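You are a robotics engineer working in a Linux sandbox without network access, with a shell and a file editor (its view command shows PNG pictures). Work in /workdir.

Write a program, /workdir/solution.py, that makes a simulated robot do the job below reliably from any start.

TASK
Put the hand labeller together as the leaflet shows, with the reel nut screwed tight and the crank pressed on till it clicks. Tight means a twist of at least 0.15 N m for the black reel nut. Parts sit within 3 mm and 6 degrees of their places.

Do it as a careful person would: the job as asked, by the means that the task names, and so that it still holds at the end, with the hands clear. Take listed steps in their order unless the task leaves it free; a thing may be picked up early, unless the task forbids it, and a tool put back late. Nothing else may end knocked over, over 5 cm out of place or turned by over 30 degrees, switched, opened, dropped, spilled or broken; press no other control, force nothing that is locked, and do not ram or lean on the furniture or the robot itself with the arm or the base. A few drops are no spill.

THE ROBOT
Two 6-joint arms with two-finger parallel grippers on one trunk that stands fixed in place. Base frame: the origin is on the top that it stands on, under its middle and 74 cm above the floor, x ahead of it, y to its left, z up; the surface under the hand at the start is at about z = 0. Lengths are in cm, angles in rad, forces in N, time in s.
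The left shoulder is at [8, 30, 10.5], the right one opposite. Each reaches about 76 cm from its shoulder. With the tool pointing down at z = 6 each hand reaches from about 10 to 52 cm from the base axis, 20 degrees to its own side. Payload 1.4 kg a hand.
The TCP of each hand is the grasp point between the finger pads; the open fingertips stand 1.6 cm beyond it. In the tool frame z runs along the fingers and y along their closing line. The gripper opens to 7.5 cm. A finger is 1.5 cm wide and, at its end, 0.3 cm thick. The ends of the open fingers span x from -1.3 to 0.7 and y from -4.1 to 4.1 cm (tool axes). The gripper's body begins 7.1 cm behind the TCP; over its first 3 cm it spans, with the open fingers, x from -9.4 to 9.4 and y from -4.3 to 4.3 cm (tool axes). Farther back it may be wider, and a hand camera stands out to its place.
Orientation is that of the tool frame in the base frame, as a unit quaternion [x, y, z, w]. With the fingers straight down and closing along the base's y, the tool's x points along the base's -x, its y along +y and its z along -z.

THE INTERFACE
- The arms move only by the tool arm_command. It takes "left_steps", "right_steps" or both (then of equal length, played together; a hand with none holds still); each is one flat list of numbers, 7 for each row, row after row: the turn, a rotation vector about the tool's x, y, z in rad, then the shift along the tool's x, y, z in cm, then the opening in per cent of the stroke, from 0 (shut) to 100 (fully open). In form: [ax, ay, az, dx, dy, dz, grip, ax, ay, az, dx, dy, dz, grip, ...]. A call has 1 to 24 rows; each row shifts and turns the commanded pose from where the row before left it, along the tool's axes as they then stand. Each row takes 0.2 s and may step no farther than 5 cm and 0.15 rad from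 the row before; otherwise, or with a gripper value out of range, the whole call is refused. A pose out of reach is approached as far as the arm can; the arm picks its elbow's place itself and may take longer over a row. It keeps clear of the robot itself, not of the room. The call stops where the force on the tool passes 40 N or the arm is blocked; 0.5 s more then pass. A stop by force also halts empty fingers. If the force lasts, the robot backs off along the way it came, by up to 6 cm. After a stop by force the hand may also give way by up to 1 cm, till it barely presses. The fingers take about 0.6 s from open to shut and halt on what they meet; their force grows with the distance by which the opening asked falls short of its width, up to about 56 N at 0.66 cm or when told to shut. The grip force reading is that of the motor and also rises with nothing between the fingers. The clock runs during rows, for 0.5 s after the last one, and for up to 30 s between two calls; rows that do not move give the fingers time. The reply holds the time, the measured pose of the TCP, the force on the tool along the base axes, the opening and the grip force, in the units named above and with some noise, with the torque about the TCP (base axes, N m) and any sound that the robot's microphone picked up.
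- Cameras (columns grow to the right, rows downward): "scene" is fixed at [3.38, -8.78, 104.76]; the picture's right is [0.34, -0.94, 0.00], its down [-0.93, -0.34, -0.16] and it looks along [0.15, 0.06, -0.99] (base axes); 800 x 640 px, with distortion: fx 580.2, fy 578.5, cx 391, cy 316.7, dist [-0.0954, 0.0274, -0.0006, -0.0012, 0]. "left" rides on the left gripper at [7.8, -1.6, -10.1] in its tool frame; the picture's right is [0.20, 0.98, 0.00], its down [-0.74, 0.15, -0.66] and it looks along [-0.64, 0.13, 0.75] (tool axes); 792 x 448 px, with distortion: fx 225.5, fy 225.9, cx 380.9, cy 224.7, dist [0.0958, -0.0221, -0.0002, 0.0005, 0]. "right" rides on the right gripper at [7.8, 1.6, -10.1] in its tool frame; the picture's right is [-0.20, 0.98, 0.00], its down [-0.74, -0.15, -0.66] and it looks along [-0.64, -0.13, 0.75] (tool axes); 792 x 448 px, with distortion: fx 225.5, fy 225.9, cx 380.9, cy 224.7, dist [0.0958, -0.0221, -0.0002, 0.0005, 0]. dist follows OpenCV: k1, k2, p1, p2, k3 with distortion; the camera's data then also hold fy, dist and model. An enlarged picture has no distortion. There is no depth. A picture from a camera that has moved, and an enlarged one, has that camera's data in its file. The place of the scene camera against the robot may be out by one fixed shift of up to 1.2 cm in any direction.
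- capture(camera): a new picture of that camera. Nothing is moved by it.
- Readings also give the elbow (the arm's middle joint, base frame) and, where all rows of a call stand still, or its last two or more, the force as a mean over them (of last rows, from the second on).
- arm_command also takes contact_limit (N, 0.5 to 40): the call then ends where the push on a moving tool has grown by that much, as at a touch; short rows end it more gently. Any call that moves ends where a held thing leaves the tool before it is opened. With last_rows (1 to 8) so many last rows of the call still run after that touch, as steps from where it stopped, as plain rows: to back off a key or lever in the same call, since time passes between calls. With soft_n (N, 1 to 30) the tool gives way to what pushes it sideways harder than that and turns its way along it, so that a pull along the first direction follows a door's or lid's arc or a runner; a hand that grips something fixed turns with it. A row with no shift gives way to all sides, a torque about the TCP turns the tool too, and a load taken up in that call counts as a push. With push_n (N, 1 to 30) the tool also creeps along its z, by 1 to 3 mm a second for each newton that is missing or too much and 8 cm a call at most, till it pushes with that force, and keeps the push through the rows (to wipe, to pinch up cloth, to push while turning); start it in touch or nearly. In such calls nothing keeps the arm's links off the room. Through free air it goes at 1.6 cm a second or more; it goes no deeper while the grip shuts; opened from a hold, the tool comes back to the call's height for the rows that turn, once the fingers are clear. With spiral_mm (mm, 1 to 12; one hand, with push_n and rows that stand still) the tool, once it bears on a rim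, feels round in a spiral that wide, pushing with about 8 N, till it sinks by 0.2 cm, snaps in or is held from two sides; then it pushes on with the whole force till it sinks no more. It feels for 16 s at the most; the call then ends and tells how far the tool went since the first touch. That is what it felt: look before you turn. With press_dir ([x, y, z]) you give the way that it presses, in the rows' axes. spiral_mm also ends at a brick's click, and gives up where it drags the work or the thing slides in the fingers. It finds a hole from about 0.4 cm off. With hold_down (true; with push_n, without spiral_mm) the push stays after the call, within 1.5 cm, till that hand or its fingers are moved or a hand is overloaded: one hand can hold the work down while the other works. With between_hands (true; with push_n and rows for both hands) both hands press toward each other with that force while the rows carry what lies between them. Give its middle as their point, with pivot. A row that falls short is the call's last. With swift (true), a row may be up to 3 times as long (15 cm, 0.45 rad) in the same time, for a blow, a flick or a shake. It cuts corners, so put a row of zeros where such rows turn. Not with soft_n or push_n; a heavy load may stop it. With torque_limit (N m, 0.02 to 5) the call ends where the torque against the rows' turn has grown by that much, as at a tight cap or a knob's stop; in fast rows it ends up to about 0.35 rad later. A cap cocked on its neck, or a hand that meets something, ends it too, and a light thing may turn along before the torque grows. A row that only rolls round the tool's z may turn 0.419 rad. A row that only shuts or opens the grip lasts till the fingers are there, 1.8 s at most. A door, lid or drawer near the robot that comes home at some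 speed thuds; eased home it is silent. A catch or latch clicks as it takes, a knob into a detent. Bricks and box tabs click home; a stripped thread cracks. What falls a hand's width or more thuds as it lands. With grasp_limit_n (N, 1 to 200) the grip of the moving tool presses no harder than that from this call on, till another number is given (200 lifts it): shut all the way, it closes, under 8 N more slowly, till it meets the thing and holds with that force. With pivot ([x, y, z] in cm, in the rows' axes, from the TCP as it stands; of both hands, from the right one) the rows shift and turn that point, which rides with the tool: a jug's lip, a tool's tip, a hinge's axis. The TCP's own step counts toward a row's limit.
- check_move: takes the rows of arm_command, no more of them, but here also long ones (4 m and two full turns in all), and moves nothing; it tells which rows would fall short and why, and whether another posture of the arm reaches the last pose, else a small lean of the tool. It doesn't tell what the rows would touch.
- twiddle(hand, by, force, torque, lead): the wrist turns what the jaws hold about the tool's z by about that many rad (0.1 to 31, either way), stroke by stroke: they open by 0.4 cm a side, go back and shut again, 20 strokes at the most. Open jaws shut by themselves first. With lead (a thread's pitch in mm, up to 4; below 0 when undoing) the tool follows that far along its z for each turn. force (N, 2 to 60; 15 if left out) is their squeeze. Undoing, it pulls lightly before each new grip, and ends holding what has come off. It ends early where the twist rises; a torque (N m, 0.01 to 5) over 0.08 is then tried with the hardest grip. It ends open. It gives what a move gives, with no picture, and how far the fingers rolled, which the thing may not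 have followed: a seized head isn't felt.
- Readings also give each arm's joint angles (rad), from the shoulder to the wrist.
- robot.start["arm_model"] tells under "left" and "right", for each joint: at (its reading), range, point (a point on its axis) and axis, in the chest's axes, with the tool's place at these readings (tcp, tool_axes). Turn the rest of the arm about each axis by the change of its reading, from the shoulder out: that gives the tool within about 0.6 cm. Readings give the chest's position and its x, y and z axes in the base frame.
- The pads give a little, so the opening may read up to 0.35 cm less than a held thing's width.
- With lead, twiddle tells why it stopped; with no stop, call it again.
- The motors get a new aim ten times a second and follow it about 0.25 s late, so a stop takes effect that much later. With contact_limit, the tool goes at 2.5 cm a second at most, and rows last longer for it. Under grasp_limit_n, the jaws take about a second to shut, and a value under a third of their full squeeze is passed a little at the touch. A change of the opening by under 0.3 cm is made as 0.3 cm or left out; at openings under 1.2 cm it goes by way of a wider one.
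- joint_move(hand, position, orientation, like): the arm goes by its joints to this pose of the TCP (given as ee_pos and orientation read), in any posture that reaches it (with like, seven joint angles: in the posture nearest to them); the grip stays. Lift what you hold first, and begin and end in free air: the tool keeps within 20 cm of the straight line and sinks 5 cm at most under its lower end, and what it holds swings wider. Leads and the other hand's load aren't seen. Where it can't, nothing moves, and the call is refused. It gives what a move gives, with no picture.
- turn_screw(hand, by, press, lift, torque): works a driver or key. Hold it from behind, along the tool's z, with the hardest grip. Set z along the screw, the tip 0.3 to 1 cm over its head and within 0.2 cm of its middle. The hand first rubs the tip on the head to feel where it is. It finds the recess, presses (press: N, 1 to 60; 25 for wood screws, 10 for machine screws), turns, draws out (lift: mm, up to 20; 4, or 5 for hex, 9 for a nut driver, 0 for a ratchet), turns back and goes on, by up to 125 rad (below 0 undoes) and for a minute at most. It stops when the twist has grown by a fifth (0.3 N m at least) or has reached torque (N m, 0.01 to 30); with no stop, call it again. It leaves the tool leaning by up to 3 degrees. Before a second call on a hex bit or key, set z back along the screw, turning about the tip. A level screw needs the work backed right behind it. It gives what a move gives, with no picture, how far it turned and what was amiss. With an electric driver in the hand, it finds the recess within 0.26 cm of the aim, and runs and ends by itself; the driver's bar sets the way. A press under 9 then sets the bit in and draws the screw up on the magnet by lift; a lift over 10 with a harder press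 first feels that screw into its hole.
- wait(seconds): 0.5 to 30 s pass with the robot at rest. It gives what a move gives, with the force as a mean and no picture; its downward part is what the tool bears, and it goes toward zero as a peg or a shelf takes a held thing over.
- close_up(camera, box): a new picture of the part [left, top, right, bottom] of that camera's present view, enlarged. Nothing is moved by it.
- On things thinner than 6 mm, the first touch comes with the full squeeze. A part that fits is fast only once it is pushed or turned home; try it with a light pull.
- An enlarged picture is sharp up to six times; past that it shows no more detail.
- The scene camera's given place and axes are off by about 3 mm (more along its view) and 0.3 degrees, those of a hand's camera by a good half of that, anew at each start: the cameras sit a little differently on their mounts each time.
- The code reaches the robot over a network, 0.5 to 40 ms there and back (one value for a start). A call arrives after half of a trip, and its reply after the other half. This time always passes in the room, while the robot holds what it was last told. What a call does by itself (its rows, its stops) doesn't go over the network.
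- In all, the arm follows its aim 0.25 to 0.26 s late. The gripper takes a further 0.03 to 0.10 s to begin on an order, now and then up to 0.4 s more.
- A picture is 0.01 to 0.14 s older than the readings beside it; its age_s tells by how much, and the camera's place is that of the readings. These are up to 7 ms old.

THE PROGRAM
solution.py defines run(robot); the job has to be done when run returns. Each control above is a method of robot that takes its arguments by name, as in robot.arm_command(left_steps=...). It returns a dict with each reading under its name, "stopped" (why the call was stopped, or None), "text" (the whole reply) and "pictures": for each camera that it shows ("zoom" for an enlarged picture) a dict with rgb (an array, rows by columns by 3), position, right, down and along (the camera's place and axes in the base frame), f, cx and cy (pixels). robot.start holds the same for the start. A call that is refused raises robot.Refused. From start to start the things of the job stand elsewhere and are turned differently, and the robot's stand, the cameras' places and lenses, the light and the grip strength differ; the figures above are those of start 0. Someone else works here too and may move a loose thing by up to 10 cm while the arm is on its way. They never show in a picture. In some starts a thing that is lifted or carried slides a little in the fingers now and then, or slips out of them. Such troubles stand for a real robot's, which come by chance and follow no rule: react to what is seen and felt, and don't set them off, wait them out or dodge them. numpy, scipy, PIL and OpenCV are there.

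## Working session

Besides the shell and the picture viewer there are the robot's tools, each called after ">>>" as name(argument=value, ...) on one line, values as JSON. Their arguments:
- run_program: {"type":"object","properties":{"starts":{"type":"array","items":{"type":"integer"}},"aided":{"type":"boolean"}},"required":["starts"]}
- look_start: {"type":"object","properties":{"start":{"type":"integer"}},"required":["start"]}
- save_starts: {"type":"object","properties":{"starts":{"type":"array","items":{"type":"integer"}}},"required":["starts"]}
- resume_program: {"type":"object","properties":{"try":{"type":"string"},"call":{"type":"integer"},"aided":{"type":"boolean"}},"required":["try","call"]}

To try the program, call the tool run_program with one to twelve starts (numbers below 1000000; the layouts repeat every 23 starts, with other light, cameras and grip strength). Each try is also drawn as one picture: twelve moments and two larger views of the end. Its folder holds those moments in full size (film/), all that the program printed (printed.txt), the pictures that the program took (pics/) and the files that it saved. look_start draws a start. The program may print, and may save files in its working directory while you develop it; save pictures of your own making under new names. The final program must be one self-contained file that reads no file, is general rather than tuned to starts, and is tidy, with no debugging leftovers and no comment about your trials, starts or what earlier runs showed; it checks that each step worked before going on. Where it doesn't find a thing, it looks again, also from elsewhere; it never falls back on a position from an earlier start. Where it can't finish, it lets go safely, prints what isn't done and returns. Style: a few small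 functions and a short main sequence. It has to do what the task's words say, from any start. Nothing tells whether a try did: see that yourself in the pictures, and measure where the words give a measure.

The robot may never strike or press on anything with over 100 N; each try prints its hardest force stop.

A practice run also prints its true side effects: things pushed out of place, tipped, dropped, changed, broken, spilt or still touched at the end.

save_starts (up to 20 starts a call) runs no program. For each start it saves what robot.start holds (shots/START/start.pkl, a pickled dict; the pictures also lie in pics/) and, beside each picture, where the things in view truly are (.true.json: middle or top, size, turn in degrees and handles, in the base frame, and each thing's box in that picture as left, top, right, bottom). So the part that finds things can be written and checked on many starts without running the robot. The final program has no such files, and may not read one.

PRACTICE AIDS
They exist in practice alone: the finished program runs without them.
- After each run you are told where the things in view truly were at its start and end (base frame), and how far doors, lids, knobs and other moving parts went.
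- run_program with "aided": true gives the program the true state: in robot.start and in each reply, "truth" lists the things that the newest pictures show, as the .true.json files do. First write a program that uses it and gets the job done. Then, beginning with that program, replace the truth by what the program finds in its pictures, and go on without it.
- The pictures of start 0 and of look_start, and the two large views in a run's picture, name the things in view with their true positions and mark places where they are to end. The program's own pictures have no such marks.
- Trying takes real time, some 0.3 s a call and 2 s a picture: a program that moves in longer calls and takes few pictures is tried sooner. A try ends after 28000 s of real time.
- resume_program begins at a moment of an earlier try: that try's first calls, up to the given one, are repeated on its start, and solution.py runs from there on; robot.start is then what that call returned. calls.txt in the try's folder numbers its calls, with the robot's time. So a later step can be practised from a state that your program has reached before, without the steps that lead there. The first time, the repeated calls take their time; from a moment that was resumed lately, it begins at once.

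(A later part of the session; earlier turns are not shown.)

```bash
cd /workdir; grep -v 'travel\|mount' runs/012_start7/log.txt | cut -c1-220 | head -150
```

```text
[3 t8 r9] board [30.19  8.64  0.01] [ -0.7   1.  -89.6] 0.7
[5 t8 r12] base [28.04  8.57  1.11] [  0.4  -0.1 -89.5] 0.66
[12 t19 r22] sight left score 0.61 seen 300 reach 3.1 chi 4 [-0.36 -0.13 -0.07] [-2.   3.3 -3.8]
[15 t27 r29] sight left score 0.70 seen 430 reach 0.8 chi 1 [ 0.17  0.01 -0.1 ] [-0.3 -0.2  0.2]
[17 t31 r32] sight left score 0.63 seen 714 reach 0.5 chi 1 [ 0.11  0.16 -0.02] [ 0.2 -0.1 -0.1]
[19 t34 r37] sight left score 0.66 seen 730 reach 0.5 chi 1 [-0.05 -0.11 -0.04] [-0.1  0.2 -0.1]
[20 t39 r39] errors left [ 0.1 -0.1 -0.2 -1.7  0.6 -3.6  0.   0.1  0.4  1.1  0.2 -1. ] [0.   0.02 0.  ] [0.02 0.06 0.01] 0.14 [27.98  8.02  1.1 ] [  0.   0. -90.]
[27 t48 r49] sight right score 0.64 seen 711 reach 2.5 chi 3 [-1.12 -0.01  0.35] [1.9 2.6 2.2]
[30 t55 r55] sight right score 0.75 seen 556 reach 0.5 chi 3 [ 0.19 -0.28 -0.02] [-0.  -0.4  0.1]
[32 t58 r58] sight right score 0.74 seen 639 reach 0.5 chi 1 [-0.01  0.03  0.04] [-0.1 -0.  -0. ]
[34 t61 r61] sight right score 0.70 seen 864 reach 0.5 chi 1 [-0.07 -0.04  0.01] [-0.2  0.1  0.1]
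[35 t65 r65] errors right [ 0.2  0.2 -0.3  2.4  0.5  2.5  0.   0.1  0.5  1.1 -0.  -0.9] [-0.02  0.06  0.03] [ 0.07 -0.05  0.02] 0.13 [27.99  7.96  1.1 ] [ -0.  -0. -90.]
[37 t65 r68] search red cover 0.83 [20.75 38.5   0.98] [-0.  -1.4  9.6] err[ 0.03 -0.1   0.18] tilt 0
[38 t65 r69] search blue spool 0.79 [ 26.77 -13.12   1.04] [-0.2 -1.3 -0.5] err[-0.07 -0.12  0.19] tilt 0
[39 t65 r71] search orange nest 0.72 [ 18.01 -15.31   0.45] [-0.7 -1.4 -3.3] err[-0.01 -0.1  -0.35] tilt 0
[40 t65 r73] search grey hub 0.77 [44.43 38.14  1.48] [-0.1 -1.4  0.1] err[-0.   -0.16  0.68] tilt 0
[41 t65 r74] search label roll 0.83 [29.55 26.43  1.07] [ 0.2 -1.6 -0.8] err[ 0.02 -0.07  0.27] tilt 0
[42 t65 r76] search black drum 0.81 [39.39 -4.04  1.35] [-0.3 -1.4 10.7] err[-0.05 -0.14  0.55] tilt 0
[44 t65 r80] search crank 0.76 [ 31.79 -20.18   2.19] [66.4 75.8 71.1] err[ 0.   -0.14  0.26] tilt 94
[48 t65 r86] search black nut 0.50 [43.43 10.16  0.78] [ 0.4 -2.8  6.2] err[ 0.3  -0.05 -0.09] tilt 0
[49 t65 r87] search white roller 0.86 [ 8.33 -9.62  0.02] [-4.6 -3.8  0.1] err[-0.06 -0.11  0.02] tilt 0
[50 t65 r89] search white roller 0.86 [11.49 -0.4   0.04] [-0.5 -4.7 -0.1] err[ 0.08 -0.09  0.03] tilt 0
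[51 t65 r90] plate 0.75 [0.12 0.   0.01] [-0.  -0.3 -0.3] err[ 0.13 -0.12  0.01] tilt 0
[51 t65 r90] plan white roller cost 1.1 left lean 0 grip 1.8 seat tilt 5
[54 t78 r96] measure white roller flat 0.82 free 0.83 seen 93 [11.43 -0.47  0.15] [ -0.4  -0.2 -90.1] sd [0.01 0.02 0.04] free-flat [-0.   -0.   -0.   -0.    0.01  0.03] err[ 0.13 -0.16  0.15] tilt 0
[56 t80 r99] measure white roller flat 0.77 free 0.77 seen 103 [11.33 -0.5   0.17] [ -0.5  -0.1 -90.1] sd [0.01 0.02 0.03] free-flat [-0.   -0.   -0.   -0.    0.01  0.01] err[ 0.03 -0.19  0.17] tilt 0
[58 t82 r101] measure white roller flat 0.77 free 0.78 seen 110 [11.29 -0.5   0.16] [ -0.5  -0.1 -90.1] sd [0.01 0.02 0.02] free-flat [-0.   -0.   -0.   -0.    0.    0.01] err[-0.01 -0.19  0.16] tilt 0
[59 t84 r103] gripped 1.71 21.4 [-0.001  0.001  0.    -0.004  0.026 -0.024]
[61 t86 r107] load plain 0.78 free 0.79 seen 55 w 1.71 plain [-0.     0.003  0.    -0.044 -0.011 -0.059] free [-0.     0.001  0.    -0.028 -0.015 -0.088]
[64 t90 r114] load plain 0.70 free 0.72 seen 43 w 1.71 plain [ 0.     0.003 -0.    -0.044 -0.01  -0.049] free [-0.     0.001  0.    -0.022 -0.015 -0.09 ]
[64 t90 r115] sight left score 0.65 seen 1037 reach 0.5 chi 4 [0.01 0.11 0.04] [ 0.1 -0.3  0.1]
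[68 t92 r119] load plain 0.74 free 0.75 seen 47 w 1.71 plain [ 0.001  0.004 -0.    -0.043 -0.009 -0.052] free [ 0.     0.002 -0.    -0.028 -0.013 -0.081]
[68 t92 r119] sight left score 0.66 seen 903 reach 0.5 chi 1 [0.07 0.02 0.01] [ 0.  -0.2 -0.1]
[70 t95 r122] entry [-0.002 -0.002 -0.001  0.002 -0.038  3.57 ]
[71 t97 r125] down None [ 0.004  0.004 -0.001  0.013  0.033 -0.036] [-0.4, 0.6, 4.7]
[74 t100 r130] seated? white roller 0.83 [ 0.   -0.01 -0.   -0.05  0.01  0.05] err[ 0.04 -0.03 -0.  ] tilt 0
[74 t100 r130] plan white roller cost 1.1 left lean 0 grip 1.8 seat tilt 6
[76 t103 r134] measure white roller flat 0.81 free 0.81 seen 95 [ 8.3  -9.45  0.15] [ -0.4   0.1 -29.9] sd [0.02 0.01 0.04] free-flat [-0.   -0.   -0.   -0.01  0.01  0.03] err[ 0.   -0.04  0.15] tilt 0
[79 t106 r137] measure white roller flat 0.79 free 0.78 seen 105 [ 8.15 -9.42  0.18] [ -0.3   0.1 -29.9] sd [0.02 0.01 0.03] free-flat [-0.   -0.   -0.   -0.    0.    0.01] err[-0.15 -0.02  0.18] tilt 0
[82 t108 r140] measure white roller flat 0.70 free 0.70 seen 116 [ 8.09 -9.45  0.18] [ -0.3   0.1 -29.9] sd [0.02 0.01 0.02] free-flat [-0. -0. -0. -0.  0.  0.] err[-0.2  -0.04  0.18] tilt 0
[83 t111 r142] gripped 1.67 22.0 [-0.003 -0.002 -0.001 -0.012  0.027 -0.095]
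[85 t113 r146] load plain 0.74 free 0.74 seen 55 w 1.67 plain [-0.001  0.001 -0.    -0.026 -0.011 -0.019] free [-0.001  0.    -0.    -0.025 -0.012 -0.024]
[88 t116 r152] load plain 0.81 free 0.82 seen 48 w 1.67 plain [-0.001  0.002 -0.    -0.026 -0.013 -0.023] free [-0.001  0.002 -0.    -0.023 -0.014 -0.028]
[88 t116 r152] sight left score 0.63 seen 924 reach 0.5 chi 1 [ 0.05 -0.02 -0.01] [-0.1  0.1 -0. ]
[91 t118 r157] load plain 0.79 free 0.79 seen 48 w 1.67 plain [-0.001  0.003 -0.    -0.025 -0.013 -0.023] free [-0.001  0.003 -0.    -0.024 -0.014 -0.027]
[91 t118 r157] sight left score 0.62 seen 844 reach 0.5 chi 1 [ 0.02 -0.01 -0.01] [-0.1  0.1 -0. ]
[92 t119 r159] entry [ 0.002  0.001 -0.001  0.041 -0.035  3.535]
[93 t122 r164] down stopped in row 10 (left hand): the force on the tool changed by as much as was asked; the commanded pose now lies on the row's line, as far along as the tool got [-0.004 -0.003 -0.005  0.008  0.025  0
[96 t125 r167] seated? white roller 0.81 [-0.01 -0.01  0.   -0.08  0.05  0.06] err[ 0.04 -0.05 -0.  ] tilt 0
[96 t125 r167] plan orange nest cost 2.2 right lean 0 grip 4.4 seat tilt 2
[100 t136 r176] measure orange nest flat 0.71 free 0.70 seen 212 [ 18.1  -15.19   0.76] [-0.3 -0.6 -3.4] sd [0.01 0.01 0.03] free-flat [-0.   -0.   -0.    0.01  0.   -0.02] err[ 0.09  0.01 -0.04] tilt 0
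[103 t138 r179] measure orange nest flat 0.70 free 0.70 seen 184 [ 18.04 -15.15   0.74] [-0.4 -0.5 -3.4] sd [0.01 0.01 0.02] free-flat [-0.   -0.   -0.    0.    0.   -0.01] err[ 0.03  0.06 -0.06] tilt 0
[105 t140 r182] measure orange nest flat 0.60 free 0.60 seen 190 [ 18.03 -15.12   0.73] [-0.3 -0.4 -3.3] sd [0.01 0.01 0.02] free-flat [-0. -0. -0.  0. -0. -0.] err[ 0.03  0.08 -0.07] tilt 0
[106 t143 r184] gripped 4.35 21.1 [-0.    -0.004 -0.001  0.027 -0.027  0.122]
[108 t144 r187] load plain 0.68 free 0.69 seen 161 w 4.35 plain [-0.002 -0.022  0.005 -0.09  -0.004  0.012] free [ 0.003 -0.026  0.008 -0.109 -0.014  0.034]
[111 t149 r194] load plain 0.73 free 0.74 seen 150 w 4.35 plain [-0.003 -0.022  0.004 -0.058  0.005 -0.043] free [-0.01  -0.03  -0.001 -0.043  0.022 -0.093]
[111 t149 r195] sight right score 0.66 seen 1038 reach 0.5 chi 0 [-0.03  0.05  0.01] [ 0.  0. -0.]
[114 t151 r198] load plain 0.73 free 0.74 seen 161 w 4.35 plain [-0.004 -0.025  0.003 -0.058  0.007 -0.053] free [-0.01  -0.031 -0.    -0.044  0.021 -0.095]
[114 t151 r198] sight right score 0.67 seen 911 reach 0.5 chi 1 [-0.04 -0.03 -0.  ] [0.  0.  0.1]
[117 t154 r201] entry [-0.001 -0.001 -0.002  0.002  0.048  1.609]
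[118 t155 r203] down None [-0.003 -0.001 -0.001  0.019 -0.022 -0.036] [0.1, 0.7, 3.1]
[121 t158 r206] seated? orange nest 0.80 [ 0.   -0.01  0.   -0.04  0.   -0.01] err[ 0.09 -0.04 -0.  ] tilt 0
[121 t158 r206] plan peel plate cost 1.6 right lean 20 grip 0.3 seat tilt 20
[123 t162 r210] measure peel plate flat 0.59 free 0.61 seen 71 [40.95  2.17  0.78] [ 0.5  0.3 89.8] sd [0.02 0.09 0.09] free-flat [ 0.01  0.    0.    0.02  0.14 -0.12] err[-0.03  0.17 -0.02] tilt 0
[126 t165 r213] measure peel plate flat 0.47 free 0.49 seen 78 [40.91  2.21  0.77] [ 0.5  0.5 89.9] sd [0.02 0.1  0.08] free-flat [ 0.01  0.    0.    0.02  0.16 -0.14] err[-0.08  0.21 -0.03] tilt 0
[133 t171 r219] measure peel plate flat 0.55 free 0.57 seen 78 [40.95  2.23  0.76] [ 0.6  0.3 89.9] sd [0.02 0.1  0.06] free-flat [ 0.01  0.    0.01  0.02  0.19 -0.14] err[-0.03  0.22 -0.04] tilt 0
[134 t173 r221] gripped 0.24 21.6 [-0.002 -0.002 -0.003 -0.032 -0.131 -0.051]
[136 t174 r224] load plain 0.63 free 0.71 seen 64 w 0.24 plain [-0.011  0.    -0.004  0.028  0.019  0.01 ] free [-0.009  0.004  0.002  0.112  0.022 -0.017]
[139 t177 r230] load plain 0.72 free 0.73 seen 56 w 0.24 plain [ 0.003  0.    -0.    -0.    -0.004  0.002] free [ 0.003  0.003 -0.    -0.014 -0.009  0.036]
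[139 t177 r231] sight right score 0.65 seen 1055 reach 0.5 chi 1 [0.02 0.02 0.03] [ 0.   0.  -0.2]
[142 t179 r234] load plain 0.73 free 0.73 seen 59 w 0.24 plain [ 0.002  0.001  0.     0.006 -0.005  0.002] free [ 0.002  0.003  0.     0.001 -0.008  0.024]
[142 t179 r235] sight right score 0.65 seen 970 reach 0.5 chi 3 [-0.04 -0.11 -0.02] [-0.  -0.   0.1]
[144 t182 r238] entry [ 0.003 -0.001 -0.002  0.008 -0.018  1.263]
[145 t183 r241] down stopped in row 4 (right hand): the force on the tool changed by as much as was asked; the commanded pose now lies on the row's line, as far along as the tool got [-0.002  0.    -0.     0.03  -0.01   
[146 t184 r244] down stopped in row 4 (right hand): the force on the tool changed by as much as was asked; the commanded pose now lies on the row's line, as far along as the tool got [ 0.002  0.    -0.001  0.008 -0.014  
[147 t185 r247] down stopped in row 4 (right hand): the force on the tool changed by as much as was asked; the commanded pose now lies on the row's line, as far along as the tool got [ 0.002  0.    -0.001  0.011 -0.006  
[148 t187 r251] down None [ 0.    -0.001 -0.001  0.085  0.029 -0.052] [0.3, 1.4, 5.3]
[151 t190 r257] seated? peel plate 0.64 [-0.01 -0.01 -0.   -0.09  0.02  0.11] err[ 0.03 -0.04 -0.  ] tilt 0
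[151 t190 r257] plan grey hub cost 1.2 left lean 10 grip 2.4 seat tilt 11
[154 t199 r266] measure grey hub flat 0.70 free 0.71 seen 181 [44.44 38.33  0.85] [ 0.4 -0.1 15.1] sd [0.01 0.01 0.02] free-flat [ 0.  0.  0. -0.  0.  0.] err[0.04 0.02 0.05] tilt 0
[156 t201 r269] measure grey hub flat 0.71 free 0.71 seen 176 [44.47 38.37  0.83] [ 0.5 -0.1 15.1] sd [0.01 0.01 0.02] free-flat [ 0.  0.  0. -0. -0.  0.] err[0.07 0.06 0.03] tilt 0
[158 t203 r272] measure grey hub flat 0.71 free 0.71 seen 171 [44.47 38.39  0.82] [ 0.5 -0.  15.1] sd [0.01 0.01 0.01] free-flat [ 0. -0.  0.  0.  0. -0.] err[0.07 0.08 0.02] tilt 0
[159 t205 r275] gripped 2.3 21.3 [ 0.002 -0.002  0.003 -0.008  0.032  0.046]
[161 t207 r278] load plain 0.67 free 0.70 seen 150 w 2.3 plain [ 0.002  0.001 -0.     0.048 -0.018 -0.113] free [ 0.002  0.003 -0.     0.063 -0.021 -0.142]
[164 t210 r283] load plain 0.71 free 0.73 seen 150 w 2.3 plain [ 0.002  0.001 -0.     0.05  -0.022 -0.107] free [ 0.003  0.004 -0.001  0.068 -0.024 -0.145]
[164 t210 r284] sight left score 0.70 seen 1209 reach 0.5 chi 10 [-0.1   0.13 -0.03] [0.4 0.1 0.3]
[167 t212 r287] load plain 0.70 free 0.73 seen 150 w 2.3 plain [ 0.002  0.    -0.     0.047 -0.019 -0.105] free [ 0.002  0.003 -0.     0.065 -0.021 -0.143]
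[167 t212 r288] sight left score 0.70 seen 1196 reach 0.5 chi 5 [-0.03  0.09 -0.05] [0.3 0.1 0.2]
[168 t213 r289] entry [-0.005 -0.005 -0.004  0.008 -0.007  5.755]
[169 t217 r295] down None [ 0.001 -0.    -0.002  0.048  0.032 -0.006] [0.2, -0.6, 3.6]
[172 t219 r298] seated? grey hub 0.80 [ 0.   -0.    0.   -0.03 -0.04  0.03] err[ 0.04  0.01 -0.  ] tilt 0
[172 t219 r299] plan label roll cost 1.1 left lean 10 grip 5.8 seat tilt 12
[174 t222 r302] measure label roll flat 0.75 free 0.74 seen 191 [29.58 26.46  0.84] [ -0.1  -0.  -15.8] sd [0.02 0.01 0.02] free-flat [-0. -0. -0.  0. -0. -0.] err[ 0.08 -0.03  0.04] tilt 0
[176 t224 r304] measure label roll flat 0.77 free 0.77 seen 201 [29.55 26.48  0.83] [ -0.1   0.3 -15.8] sd [0.01 0.01 0.01] free-flat [-0.  0. -0.  0. -0. -0.] err[ 0.06 -0.01  0.03] tilt 0
[178 t226 r308] measure label roll flat 0.76 free 0.76 seen 201 [29.56 26.47  0.83] [ -0.1   0.3 -15.8] sd [0.01 0.01 0.01] free-flat [-0. -0. -0.  0. -0. -0.] err[ 0.07 -0.03  0.03] tilt 0
[179 t228 r312] gripped 5.58 16.6 [-0.001  0.001  0.003 -0.103  0.007 -0.006]
[181 t230 r315] load plain 0.65 free 0.78 seen 178 w 5.58 plain [-0.008 -0.016  0.001 -0.022  0.006 -0.078] free [-0.008 -0.004  0.001  0.082 -0.006 -0.185]
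[184 t232 r320] load plain 0.74 free 0.74 seen 139 w 5.58 plain [ 0.     0.002 -0.     0.009 -0.006 -0.001] free [ 0.001  0.003 -0.     0.011 -0.007 -0.004]
[184 t232 r320] sight left score 0.68 seen 1228 reach 0.5 chi 4 [-0.09  0.1  -0.01] [0.2 0.1 0.2]
[187 t235 r325] load plain 0.77 free 0.77 seen 166 w 5.58 plain [-0.001  0.001  0.     0.003 -0.003 -0.003] free [-0.001  0.001  0.     0.004 -0.003 -0.004]
[187 t235 r325] sight left score 0.68 seen 865 reach 0.5 chi 2 [ 0.03  0.04 -0.03] [ 0.2  0.1 -0. ]
[192 t240 r331] entry [-0.004 -0.002  0.    -0.01  -0.021  2.697]
[193 t242 r336] down None [-0.004 -0.002  0.002 -0.171  0.029  0.041] [0.8, 0.1, 5.8]
[196 t244 r340] seated? label roll 0.82 [-0.   -0.   -0.   -0.05  0.04  0.05] err[ 0.16 -0.07 -0.  ] tilt 0
[196 t244 r340] plan red cover cost 1.1 left lean 0 grip 2.4 seat tilt 1
[198 t248 r345] measure red cover flat 0.80 free 0.81 seen 198 [20.76 38.6   0.87] [ 0.2 -0.1 39.6] sd [0.01 0.01 0.02] free-flat [ 0. -0.  0.  0.  0. -0.] err[ 0.06 -0.01  0.07] tilt 0
[200 t250 r347] measure red cover flat 0.78 free 0.78 seen 187 [20.77 38.65  0.87] [ 0.3 -0.1 39.6] sd [0.01 0.01 0.01] free-flat [ 0. -0.  0.  0.  0. -0.] err[0.07 0.04 0.07] tilt 0
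[202 t252 r350] measure red cover flat 0.77 free 0.77 seen 173 [20.79 38.66  0.86] [ 0.3 -0.1 39.6] sd [0.01 0.01 0.01] free-flat [ 0. -0.  0.  0.  0. -0.] err[0.09 0.05 0.06] tilt 0
[203 t254 r353] gripped 2.29 21.5 [-0.004  0.002  0.003  0.021  0.065  0.013]
[205 t256 r356] load plain 0.75 free 0.75 seen 152 w 2.29 plain [ 0.001 -0.004 -0.    -0.044 -0.016 -0.058] free [ 0.002 -0.004 -0.    -0.042 -0.017 -0.065]
[208 t260 r362] load plain 0.72 free 0.73 seen 137 w 2.29 plain [ 0.002 -0.004 -0.    -0.04  -0.018 -0.064] free [ 0.002 -0.003 -0.    -0.036 -0.019 -0.075]
[208 t260 r363] sight left score 0.68 seen 1235 reach 0.5 chi 1 [-0.02  0.01 -0.04] [0.1 0.  0. ]
[211 t262 r368] load plain 0.72 free 0.73 seen 136 w 2.29 plain [ 0.002 -0.004 -0.    -0.038 -0.017 -0.064] free [ 0.003 -0.002 -0.    -0.033 -0.02  -0.076]
[211 t262 r368] sight left score 0.67 seen 1219 reach 0.5 chi 1 [ 0.01 -0.04 -0.03] [ 0.1  0.  -0.1]
[214 t265 r372] entry [-0.001 -0.002 -0.003  0.042 -0.01   3.118]
[215 t267 r375] down stopped in row 7 (left hand): the force on the tool changed by as much as was asked; the commanded pose now lies on the row's line, as far along as the tool got [ 0.    -0.003 -0.001 -0.048  0.023  1
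[216 t269 r380] down stopped in row 5 (left hand): the force on the tool changed by as much as was asked; the commanded pose now lies on the row's line, as far along as the tool got [ 0.002  0.001 -0.002 -0.01   0.011  0
[219 t272 r383] seated? red cover 0.77 [-0.   -0.    0.   -0.09  0.01  0.1 ] err[ 0.05  0.03 -0.  ] tilt 0
[219 t272 r384] plan blue spool cost 1.4 right lean 20 grip 2.2 seat tilt 21
[222 t281 r390] measure blue spool flat 0.79 free 0.79 seen 173 [ 26.85 -13.     0.79] [-0.  -0.  44.5] sd [0.01 0.01 0.02] free-flat [ 0. -0.  0. -0. -0.  0.] err[ 0.04  0.   -0.06] tilt 0
[224 t283 r393] measure blue spool flat 0.77 free 0.77 seen 189 [ 26.82 -12.99   0.8 ] [ 0.  -0.1 44.5] sd [0.01 0.01 0.01] free-flat [-0.  0.  0.  0.  0. -0.] err[ 0.02  0.01 -0.05] tilt 0
[226 t285 r397] measure blue spool flat 0.77 free 0.77 seen 180 [ 26.84 -12.98   0.8 ] [ 0.  -0.  44.5] sd [0.01 0.01 0.01] free-flat [-0.  0.  0.  0.  0. -0.] err[ 0.04  0.02 -0.05] tilt 0
[227 t287 r400] gripped 2.12 22.0 [ 0.004  0.001  0.003 -0.006 -0.029 -0.033]
[229 t289 r403] load plain 0.74 free 0.76 seen 148 w 2.12 plain [ 0.005 -0.    -0.002  0.031 -0.008 -0.034] free [ 0.006 -0.001 -0.002  0.036 -0.007 -0.045]
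[232 t292 r408] load plain 0.70 free 0.73 seen 113 w 2.12 plain [ 0.004 -0.    -0.002  0.032 -0.006 -0.027] free [ 0.005  0.    -0.002  0.042 -0.004 -0.045]
[232 t292 r409] sight right score 0.68 seen 965 reach 0.5 chi 4 [0.05 0.06 0.06] [ 0.   0.1 -0.1]
[235 t294 r413] load plain 0.74 free 0.76 seen 120 w 2.12 plain [ 0.004  0.001 -0.001  0.035 -0.006 -0.033] free [ 0.005  0.    -0.002  0.042 -0.005 -0.049]
[235 t294 r414] sight right score 0.63 seen 967 reach 0.5 chi 3 [-0.   -0.07  0.04] [0.1 0.1 0. ]
[242 t301 r420] entry [ 0.002  0.002 -0.001 -0.023 -0.008  3.553]
[243 t303 r424] down None [-0.003  0.003  0.004 -0.036 -0.05  -0.053] [0.6, 0.2, 1.9]
[246 t306 r428] seated? blue spool 0.79 [ 0.   -0.   -0.   -0.14  0.06  0.09] err[ 0.04  0.01 -0.05] tilt 0
[246 t306 r428] plan black drum cost 1.1 right lean 10 grip 4.4 seat tilt 11
[248 t309 r431] measure black drum flat 0.81 free 0.81 seen 185 [39.44 -3.83  0.86] [ 0.  -0.1 40.7] sd [0.01 0.01 0.02] free-flat [ 0. -0.  0. -0. -0.  0.] err[0.03 0.07 0.06] tilt 0
[251 t311 r434] measure black drum flat 0.75 free 0.75 seen 187 [39.39 -3.8   0.83] [ 0.   0.  40.7] sd [0.01 0.01 0.01] free-flat [-0.  0.  0. -0. -0.  0.] err[-0.01  0.1   0.03] tilt 0
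[253 t313 r436] measure black drum flat 0.76 free 0.76 seen 183 [39.41 -3.83  0.8 ] [ 0.   0.  40.7] sd [0.01 0.01 0.01] free-flat [ 0.  0.  0. -0. -0.  0.] err[0.01 0.07 0.  ] tilt 0
[254 t316 r440] gripped 3.8 19.3 [ 0.003 -0.001 -0.003  0.025 -0.119  0.006]
```

```bash
cd /workdir/dev; cat a_geometry.py b_shapes.py b2_parts.py c_arm.py
```

```text
import copy
import functools
import itertools

import cv2
import numpy as np
from numpy.linalg import inv, norm
from scipy.ndimage import median_filter
from scipy.optimize import least_squares
from scipy.spatial import ConvexHull
from scipy.spatial.transform import Rotation

# ---------------------------------------------------------------- poses (4 x 4, cm and rad)

X, Y, Z = np.eye(3)
DEG = np.pi / 180
RANDOM = np.random.default_rng(1)


def pose(at=(0, 0, 0), turn=(0, 0, 0)):
    """Pose(s) from a place and a rotation vector."""
    at, turn = np.broadcast_arrays(np.array(at, float), np.array(turn, float))
    out = np.zeros(at.shape[:-1] + (4, 4))
    out[..., :3, :3] = Rotation.from_rotvec(turn.reshape(-1, 3).copy()).as_matrix().reshape(at.shape + (3,))
    out[..., :3, 3], out[..., 3, 3] = at, 1
    return out


def frame(x, y, z, at):
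    out = np.eye(4)
    out[:3] = np.column_stack([x, y, z, at])
    return out


def spin(axis, angle):
    return pose(turn=np.multiply.outer(angle, axis))


def turn_of(p):
    return Rotation.from_matrix(p[..., :3, :3]).as_rotvec()


def place(p, points):
    """Points carried by a pose."""
    return np.asarray(points) @ np.swapaxes(p[..., :3, :3], -1, -2) + (p[:3, 3] if p.ndim == 2 else p[..., None, :3, 3])


def nudge(p, step):
    """A pose turned about its own origin by step[:3] and shifted by step[3:], both along the outer axes."""
    out = pose(turn=step[:3]) @ p
    out[:3, 3] = p[:3, 3] + step[3:]
    return out


def gap(start, goal):
    """The step that nudges start onto goal."""
    return np.r_[turn_of(goal @ inv(start)), goal[:3, 3] - start[:3, 3]]


def unit(v):
    return v / np.maximum(norm(v, axis=-1, keepdims=True), 1e-9)


def angle_between(a, b):
    return np.arctan2(norm(np.cross(a, b), axis=-1), np.sum(a * b, axis=-1))


def levelled(p, height):
    """A pose with the same place and heading seen from above, but upright and at this height."""
    return pose((*p[:2, 3], height), np.arctan2(p[1, 0], p[0, 0]) * Z)


def within(p, points, half_x, half_y):
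    """Which points lie over a level rectangle about a pose."""
    return (np.abs((points[..., :2] - p[:2, 3]) @ p[:2, :2]) < (half_x, half_y)).all(-1)


# ---------------------------------------------------------------- shapes

class Solid:
    """A convex body; its edges count by weight in a fit. An inner one stands for a bore or a mark on another."""

    def __init__(self, points, weight=1.0, inner=False):
        self.points, self.weight, self.inner = np.array(points, float), weight, inner
        hull = ConvexHull(self.points)
        self.planes = np.unique(hull.equations.round(5), axis=0)
        face, corner = np.nonzero(hull.neighbors > np.arange(len(hull.simplices))[:, None])
        normals = hull.equations[np.stack([face, hull.neighbors[face, corner]], 1), :3]
        ends = np.stack([hull.simplices[face, (corner + k) % 3] for k in (1, 2)], 1)
        bend = angle_between(normals[:, 0], normals[:, 1])
        self.ends, self.normals, self.sharp = ends[bend > 0.01], normals[bend > 0.01], bend[bend > 0.01] > 50 * DEG
        self.middle = (self.points.min(0) + self.points.max(0)) / 2
        self.half, self.radius = np.ptp(self.points, axis=0) / 2, norm(self.points - self.middle, axis=1).max()

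    def outline(self, eye, spacing):
        """Evenly spread points, with their directions, on the edges that show from eye."""
        facing = np.einsum("eki,ei->ek", self.normals, eye - self.points[self.ends[:, 0]]) > 0.05
        ends = self.ends[(facing[:, 0] != facing[:, 1]) | (facing.all(1) & self.sharp)]
        start, span = self.points[ends[:, 0]], self.points[ends[:, 1]] - self.points[ends[:, 0]]
        length = norm(span, axis=1)
        count = np.floor(length / spacing + np.arange(len(ends)) * 0.618 % 1).astype(int)
        edge = np.repeat(np.arange(len(ends)), count)
        share = (np.arange(len(edge)) - (np.cumsum(count) - count)[edge] + 0.5) / count[edge]
        self.last = ends[edge], share  # DEV
        return start[edge] + share[:, None] * span[edge], unit(span[edge])

    def hides(self, points, eye, margin):
        """Which points lie behind this body, grown by margin, as seen from eye."""
        rays = eye - points
        near = norm(np.cross(self.middle - points, unit(rays)), axis=1) < self.radius + margin
        out = np.zeros(len(points), bool)
        depth = points[near] @ self.planes[:, :3].T + self.planes[:, 3] - margin
        rate = rays[near] @ self.planes[:, :3].T
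        cross = -depth / np.where(np.abs(rate) < 1e-9, 1e-9, rate)
        out[near] = np.where(rate < 0, cross, 0).max(1, initial=0) < np.where(rate >= 0, cross, 1).min(1, initial=1)
        return out

    def distance(self, points):
        return (points @ self.planes[:, :3].T + self.planes[:, 3]).max(-1)


def lathe(profile, at=(0, 0), sides=40, **looks):
    """A body of revolution about z from (radius, height) pairs."""
    a = np.arange(sides) * 2 * np.pi / sides
    return Solid([(at[0] + r * c, at[1] + r * s, z) for r, z in profile for c, s in zip(np.cos(a), np.sin(a))], **looks)


def drum(radius, low, high, at=(0, 0), **looks):
    return lathe([(radius, low), (radius, high)], at, **looks)


def bore(radius, low, high, at=(0, 0)):
    return drum(radius, low, high, at, inner=True)


def prism(corners, low, high, **looks):
    return Solid([(x, y, z) for z in (low, high) for x, y in corners], **looks)


def box(xs, ys, zs, rounding=0.0, **looks):
    corners = np.array(list(itertools.product(xs, ys, zs)), float)
    if not rounding:
        return Solid(corners, **looks)
    outward = np.sign(corners - corners.mean(0))
    ball = unit(np.array([d for d in itertools.product(range(4), repeat=3) if sum(d) == 3], float))
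    return Solid((corners[:, None] + rounding * outward[:, None] * (ball - 1)).reshape(-1, 3), **looks)


def moved(shape, at):
    return [Solid(place(at, solid.points), solid.weight, solid.inner) for solid in shape]


def gaps(balls, bodies, far=3.0):
    """The least distance, up to far, from balls (x, y, z, radius) to each solid of bodies (shape, pose)."""
    balls, out = balls.reshape(-1, 4), []
    for shape, at in bodies:
        local = place(inv(at), balls[:, :3])
        for solid in (s for s in shape if not s.inner):
            near = (np.abs(local - solid.middle) < solid.half + balls[:, 3:] + far).all(1)
            out.append((solid.distance(local[near]) - balls[near, 3]).min(initial=far))
    return np.array(out)


# ---------------------------------------------------------------- the labeller, its board and the leaflet

def pin(at, radius, top):
    return lathe([(radius, 1.2), (radius, top - 0.35), (radius - 0.12, top)], at, sides=20, weight=2.0)


def flanged(radius, thickness, boss, height, hole):
    return [drum(radius, 0, thickness), drum(boss, thickness, height), bore(hole, 0, height)]


def rounded(radius, low, high, rounding, at):
    corner = [(rounding * (1 - np.sin(a)), rounding * (1 - np.cos(a))) for a in np.linspace(0, np.pi / 2, 4)]
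    return lathe([(radius - r, z) for r, rise in corner for z in (low + rise, high - rise)], at, sides=24)


def flip(height):
    return pose((0, 0, height), np.pi * X)


BOARD_TOP, BASE_FOOT, BASE_TOP = 0.8, 1.1, 1.2
SPINDLE, DRUM_PIN, SPOOL_PIN, SLOT = (-7.8, 1.2), (6.8, 3.0), (0.0, 4.2), (3.6, -4.0)
ROLLER_PINS, NEST_PINS = ((0.4, -1.8), (-3.6, -5.2)), ((7.8, -4.8), (10.6, -4.8))
PLATE_STAND = pose((6, 11, BOARD_TOP))
SPINS = spin(Z, np.arange(24) * 15 * DEG)
ONLY = np.eye(4)[None]

BOARD = [box((-33, 33), (-15, 15), (0, BOARD_TOP)), box((3.8, 8.2), (10.2, 11.8), (BOARD_TOP, 1.6)),
         box((26.35, 27.15), (-1.5, 0.5), (BOARD_TOP, 2.0))]
BASE = [box((-13, 13), (-7.5, 7.5), (0, BASE_TOP), 0.15), drum(0.5, BASE_TOP, 4.9, SPINDLE, sides=20, weight=2.0),
        lathe([(0.4, 4.9), (0.4, 6.25), (0.28, 6.6)], SPINDLE, sides=20, weight=2.0), pin(DRUM_PIN, 0.5, 3.9),
        pin(SPOOL_PIN, 0.4, 4.5), *(pin(at, 0.3, 4.4) for at in ROLLER_PINS), *(pin(at, 0.3, 2.5) for at in NEST_PINS),
        box((1.6, 5.6), (-4.65, -3.35), (BASE_TOP, 2.27), weight=2.0),
        box((2.05, 5.15), (-4.2, -3.8), (BASE_TOP, 2.27), weight=2.0, inner=True)]
SURROUNDINGS = [Solid([(x, y, z) for x in (-27, 27) for y, z in ((17.4, 0), (36.4, 26.5), (40, 0))]),
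                box((57, 90), (-70, 70), (0, 90)), box((-90, -60), (-70, 70), (0, 25))]


class Kind:
    """What is known of a kind of part, in its own frame (origin under its middle, z up as it is fitted).

    colour is that of the first solid; a grip is (point between the pads, width, headings in degrees);
    rests are the turns (degrees about x and y) in which it can lie; twins are the poses that look alike.
    """

    def __init__(self, name, shape, colour, grips, rests, twins=SPINS):
        self.name, self.shape, self.colour, self.grips, self.twins = name, shape, np.array(colour, float), grips, twins
        self.points = np.vstack([solid.points for solid in shape if not solid.inner])
        self.middle = (self.points.min(0) + self.points.max(0)) / 2
        self.radius = norm(self.points - self.middle, axis=1).max()
        self.round = len(twins) >= len(SPINS)
        self.rests = [spin(X, x * DEG) @ spin(Y, y * DEG) for x, y in rests]
        for rest in self.rests:
            rest[:3, 3] = -np.r_[place(rest, self.middle)[:2], place(rest, self.points)[:, 2].min()]


def either_way_up(twins, height):
    return np.concatenate([twins, flip(height) @ twins])


ROLLER = Kind("white roller", [drum(0.9, 0, 2.8), bore(0.33, 0, 2.8)], (245, 240, 215),
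              [((0, 0, 1.6), 1.8, [0])], [(0, 0), (90, 0)], either_way_up(SPINS, 2.8))
NEST = Kind("orange nest",
            [box((-2.2, 2.2), (-1.45, -0.05), (0, 1.6)), *(bore(0.35, 0, 1.6, (x, -0.75)) for x in (-1.4, 1.4)),
             *(prism([(0, -0.05), (0, 0.2), (1.2 * s, 1.45), (2.2 * s, 1.45), (2.2 * s, -0.05)], 0, 1.6) for s in (-1, 1))],
            (212, 126, 58), [((0, -0.2, 0.95), 4.4, [90, 270])], [(0, 0), (90, 0), (-90, 0), (0, 90), (0, -90)],
            np.array([np.eye(4), pose((0, 0, 1.6), np.pi * Y)]))
PLATE = Kind("peel plate", [box((-1.5, 1.5), (-0.15, 0.15), (0, 3.4))], (170, 170, 160),
             [((0, 0, 2.5), 0.3, [0])], [(90, 0), (0, 0)], either_way_up(SPINS[::12], 3.4))
HUB = Kind("grey hub", flanged(4.2, 0.3, 1.2, 2.6, 0.53), (140, 141, 133),
           [((0, 0, 1.6), 2.4, [0])], [(0, 0), (142.5, 0), (180, 0)])
ROLL = Kind("label roll", [drum(2.9, 0, 2.2), bore(1.45, 0, 2.2), bore(1.25, 0, 2.2)], (232, 222, 180),
            [((0, 0, 1.15), 5.8, [0])], [(0, 0), (90, 0)], either_way_up(SPINS, 2.2))
COVER = Kind("red cover", flanged(4.2, 0.26, 1.2, 1.4, 0.53), (190, 88, 76),
             [((0, 0, 1.15), 2.4, [0])], [(0, 0), (180, 0)])
NUT = Kind("black nut", [drum(1.28, 0, 1.25), bore(0.42, 0, 1.25)], (60, 60, 56),
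           [((0, 0, 0.9), 2.6, [0])], [(0, 0), (90, 0)], either_way_up(SPINS, 1.25))
SPOOL = Kind("blue spool", flanged(2.6, 0.3, 1.1, 2.9, 0.43), (49, 80, 127),
             [((0, 0, 1.8), 2.2, [0])], [(0, 0), (120, 0), (180, 0)])
DRUM = Kind("black drum", [drum(2.2, 0.1, 2.7), drum(1.2, 0, 2.8), lathe([(0.5, 2.8), (0.5, 3.65), (0.38, 4.0)], sides=20)],
            (51, 51, 47), [((0, 0, 1.5), 4.4, [0])], [(0, 0), (90, 0), (144, 0)])
CRANK = Kind("crank", [rounded(0.8, 1.8, 4.0, 0.3, (3.8, 0)), box((-1.1, 4.6), (-0.85, 0.85), (1.2, 1.7), 0.15),
                       drum(1.1, 0, 1.2), bore(0.53, 0, 1.2)], (55, 55, 52),
             [((0, 0, 0.85), 2.2, [0, 180]), ((3.8, 0, 3.0), 1.6, range(0, 360, 30))], [(94, 0), (-94, 0), (0, 0)], ONLY)
WOOD, GREEN, TABLE = np.array([(160, 145, 115), (82, 117, 80), (188, 184, 168)], float)


class Step:
    """A step of the leaflet: the part, its seat in the base's frame, and how far above that it meets what takes it."""

    def __init__(self, kind, over, height, entry):
        self.kind, self.seat, self.travel = kind, pose((*over, height)), entry - height


JOB = [*(Step(ROLLER, at, BASE_TOP, 4.4) for at in ROLLER_PINS), Step(NEST, (9.2, -4.05), BASE_TOP, 2.5),
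       Step(PLATE, SLOT, BASE_TOP, 2.27), Step(HUB, SPINDLE, BASE_TOP, 6.6), Step(ROLL, SPINDLE, 1.5, 3.8),
       Step(COVER, SPINDLE, 3.8, 6.6), Step(NUT, SPINDLE, 5.2, 6.6), Step(SPOOL, SPOOL_PIN, BASE_TOP, 4.5),
       Step(DRUM, DRUM_PIN, BASE_TOP, 3.9), Step(CRANK, DRUM_PIN, 4.0, 5.2)]


# ---------------------------------------------------------------- the arm's kinematics and bulk

HANDS = ("left", "right")
SIDE = {"left": 1, "right": -1}
SHOULDER = {hand: np.array([6.0, 30.0 * side, 10.5]) for hand, side in SIDE.items()}
LINKS = [((0, 0, 0), Z), ((2, 0, 0), Y), ((0, 0, 26.4), Y), ((-6, 0, 24.5), Y), ((0, 0, 7.4), X), ((0, 0, 0), Z)]
MASSES = [(1, (0, 0, 13), 1.5), (2, (-5, 0, 13), 1.0), (3, (-2, 0, 4), 0.45), (4, (0, 0, 2), 0.4), (5, (1, 0, 7), 0.7)]
TOOL = pose((4.4, 0, 16.65))
LOWEST = np.array([-2.58, -1.53, 0.04, -1.536, -1.536, -2.059])
HIGHEST = np.array([2.58, 2.05, 3.05, 1.536, 1.536, 2.059])
STROKE = 7.5


def link_poses(hand, q):
    """The frames of the six joints and of the tool, for joint angles (... x 6)."""
    frames = [pose(SHOULDER[hand])]
    for k, (offset, axis) in enumerate(LINKS):
        frames.append(frames[-1] @ pose(offset, np.multiply.outer(q[..., k], axis)))
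    return frames[1:] + [frames[-1] @ TOOL]


def joints_for(hand, tool, offsets=0.0):
    """Joint angles for tool pose(s), and how far (rad) they stay from every limit; below zero: out of reach."""
    wrist = (tool @ inv(TOOL))[..., :3, 3] - SHOULDER[hand]
    swing = np.arctan2(wrist[..., 1], wrist[..., 0])
    local = spin(Z, -swing) @ tool
    pitch = np.arctan2(local[..., 0, 2], local[..., 2, 2]) % (2 * np.pi)
    yaw = -np.arcsin(np.clip(local[..., 1, 2], -1, 1))
    rest = spin(X, -yaw) @ spin(Y, -pitch) @ local
    out = np.hypot(wrist[..., 0], wrist[..., 1]) - 2 - 7.4 * np.sin(pitch)
    up = wrist[..., 2] - 7.4 * np.cos(pitch)
    upper, fore = 26.4, np.hypot(6, 24.5)
    cosine = (out ** 2 + up ** 2 - upper ** 2 - fore ** 2) / (2 * upper * fore)
    bend = np.arccos(np.clip(cosine, -1, 1))
    lift = np.arctan2(out, up) - np.arctan2(fore * np.sin(bend), upper + fore * np.cos(bend))
    elbow = bend + np.arctan2(6, 24.5)
    q = np.stack([swing, lift, elbow, pitch - lift - elbow, yaw, np.arctan2(rest[..., 1, 0], rest[..., 0, 0])], -1)
    return q, np.minimum(np.minimum(q - offsets - LOWEST, HIGHEST - q + offsets).min(-1), 2 * (0.97 - cosine))


def weight_torques(hand, q):
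    """What the arm's own weight asks of joints two to five (N m)."""
    frames, torques = link_poses(hand, q), np.zeros(q.shape)
    for link, middle, mass in MASSES:
        for joint in range(1, link + 1):
            lever = (frames[link] @ np.r_[middle, 1])[..., :3] - frames[joint][..., :3, 3]
            torques[..., joint] += np.sum(np.cross(lever, -0.0981 * mass * Z) * (frames[joint][..., :3, :3] @ LINKS[joint][1]), -1)
    return torques[..., 1:5]


def pointing(at, heading, lean=0.0):
    """Tool pose(s) with the fingers down, the camera behind them as seen along heading, leaning that way by lean."""
    return pose(at) @ spin(Z, heading) @ spin(Y, np.pi - lean)


def finger_shape(width):
    """Both fingers as the hand's camera sees them, in the tool's frame."""
    pad = [(x, y, z) for x, z in ((-0.57, 1.58), (0.52, 1.58), (1.1, -5.8), (-5.4, -5.8), (-1.96, 0)) for y in (0, 0.12)]
    knee = [(x, y, -1.14) for x in (0.71, -2.4) for y in (0.12, 0.61)]
    tip = [(x, y, z) for x, z in ((-0.55, 1.58), (0.5, 1.58), (-1.76, 0)) for y in (0.12, 0.29)]
    root = [(x, y, z) for x in (-4.9, 1.08) for y in (0.12, 2.35) for z in (-5.8, -6.5)]
    fingers = [Solid(np.add(points, (0, width / 2 + 0.015, 0)) * (1, side, 1), weight)
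               for side in (1, -1) for points, weight in ((pad, 1), (tip + knee, 1), (knee + root, 0))]
    return fingers + [box((-9, 1.3), (-4.6, 4.6), (-10, -6.7), weight=0)]


def hand_balls(width, side):
    """Balls (x, y, z, radius) that fill the gripper and its camera, in the tool's frame."""
    balls = []
    for z in (1.58, 1.1, 0.6, 0, -0.7, -1.5, -2.4, -3.4, -4.4, -5.3, -6.2):
        back = np.interp(z, (-6.2, -5.3, -3.6, 0, 1.58), (-8, -6, -4.2, -2, -0.6))
        front, thick = np.interp(z, (-5.8, 1.58), (1.1, 0.6)), np.interp(z, (-5.9, -1.15, 1.58), (2.3, 0.6, 0.3))
        radius = 0.07 * (1.58 - z)
        for x in np.linspace(back, front, 2 + int((front - back) / (0.45 + 2 * radius))):
            balls += [(x, s * (width / 2 + y), z, radius) for s in (1, -1) for y in (radius, thick)]
    balls += [(x, y, -8.4, 1.8) for x in np.linspace(-8.2, 0, 5) for y in np.linspace(-3.3, 3.3, 4)]
    balls += [(-4.4, 0, -12, 3.4), (-8.3, 0, -11.8, 2.4), (1.5, -0.6 * side, -12.3, 1.2), (4.8, -1.1 * side, -11.6, 1.2)]
    return np.array(balls + [(8.3, -1.6 * side, -10.7, 2.0)])


def carried(poses, balls):
    """Balls carried by each of several poses."""
    points = place(poses, balls[:, :3])
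    return np.concatenate([points, np.broadcast_to(balls[:, 3:], points.shape[:-1] + (1,))], -1)


def arm_balls(frames):
    """Balls that fill the upper arm, and balls that fill the forearm and wrist, for link_poses' frames."""
    upper = carried(frames[1], np.array([(0, 2, 0, 3.8), (0, -2, 0, 3.8)] + [(0, 0, z, 3.9) for z in range(3, 28, 3)]))
    fore = carried(frames[2], np.array([(-6, 0, z, 4.5) for z in np.linspace(2, 24.5, 7)]))
    return upper, np.concatenate([fore, carried(frames[3], np.array([(0, 0, 3.5, 4.8), (0, 0, 7.4, 4.6)]))], -2)


STAND = [drum(5.0, 0, 2.5, sides=12), drum(2.5, 0, 90, sides=12),
         *(drum(4.2, 0, 8, SHOULDER[hand][:2], sides=12) for hand in HANDS),
         *(box((2.4, 9.6), np.add(SHOULDER[hand][1], (-10, 10)), (0, 0.5)) for hand in HANDS)]
```

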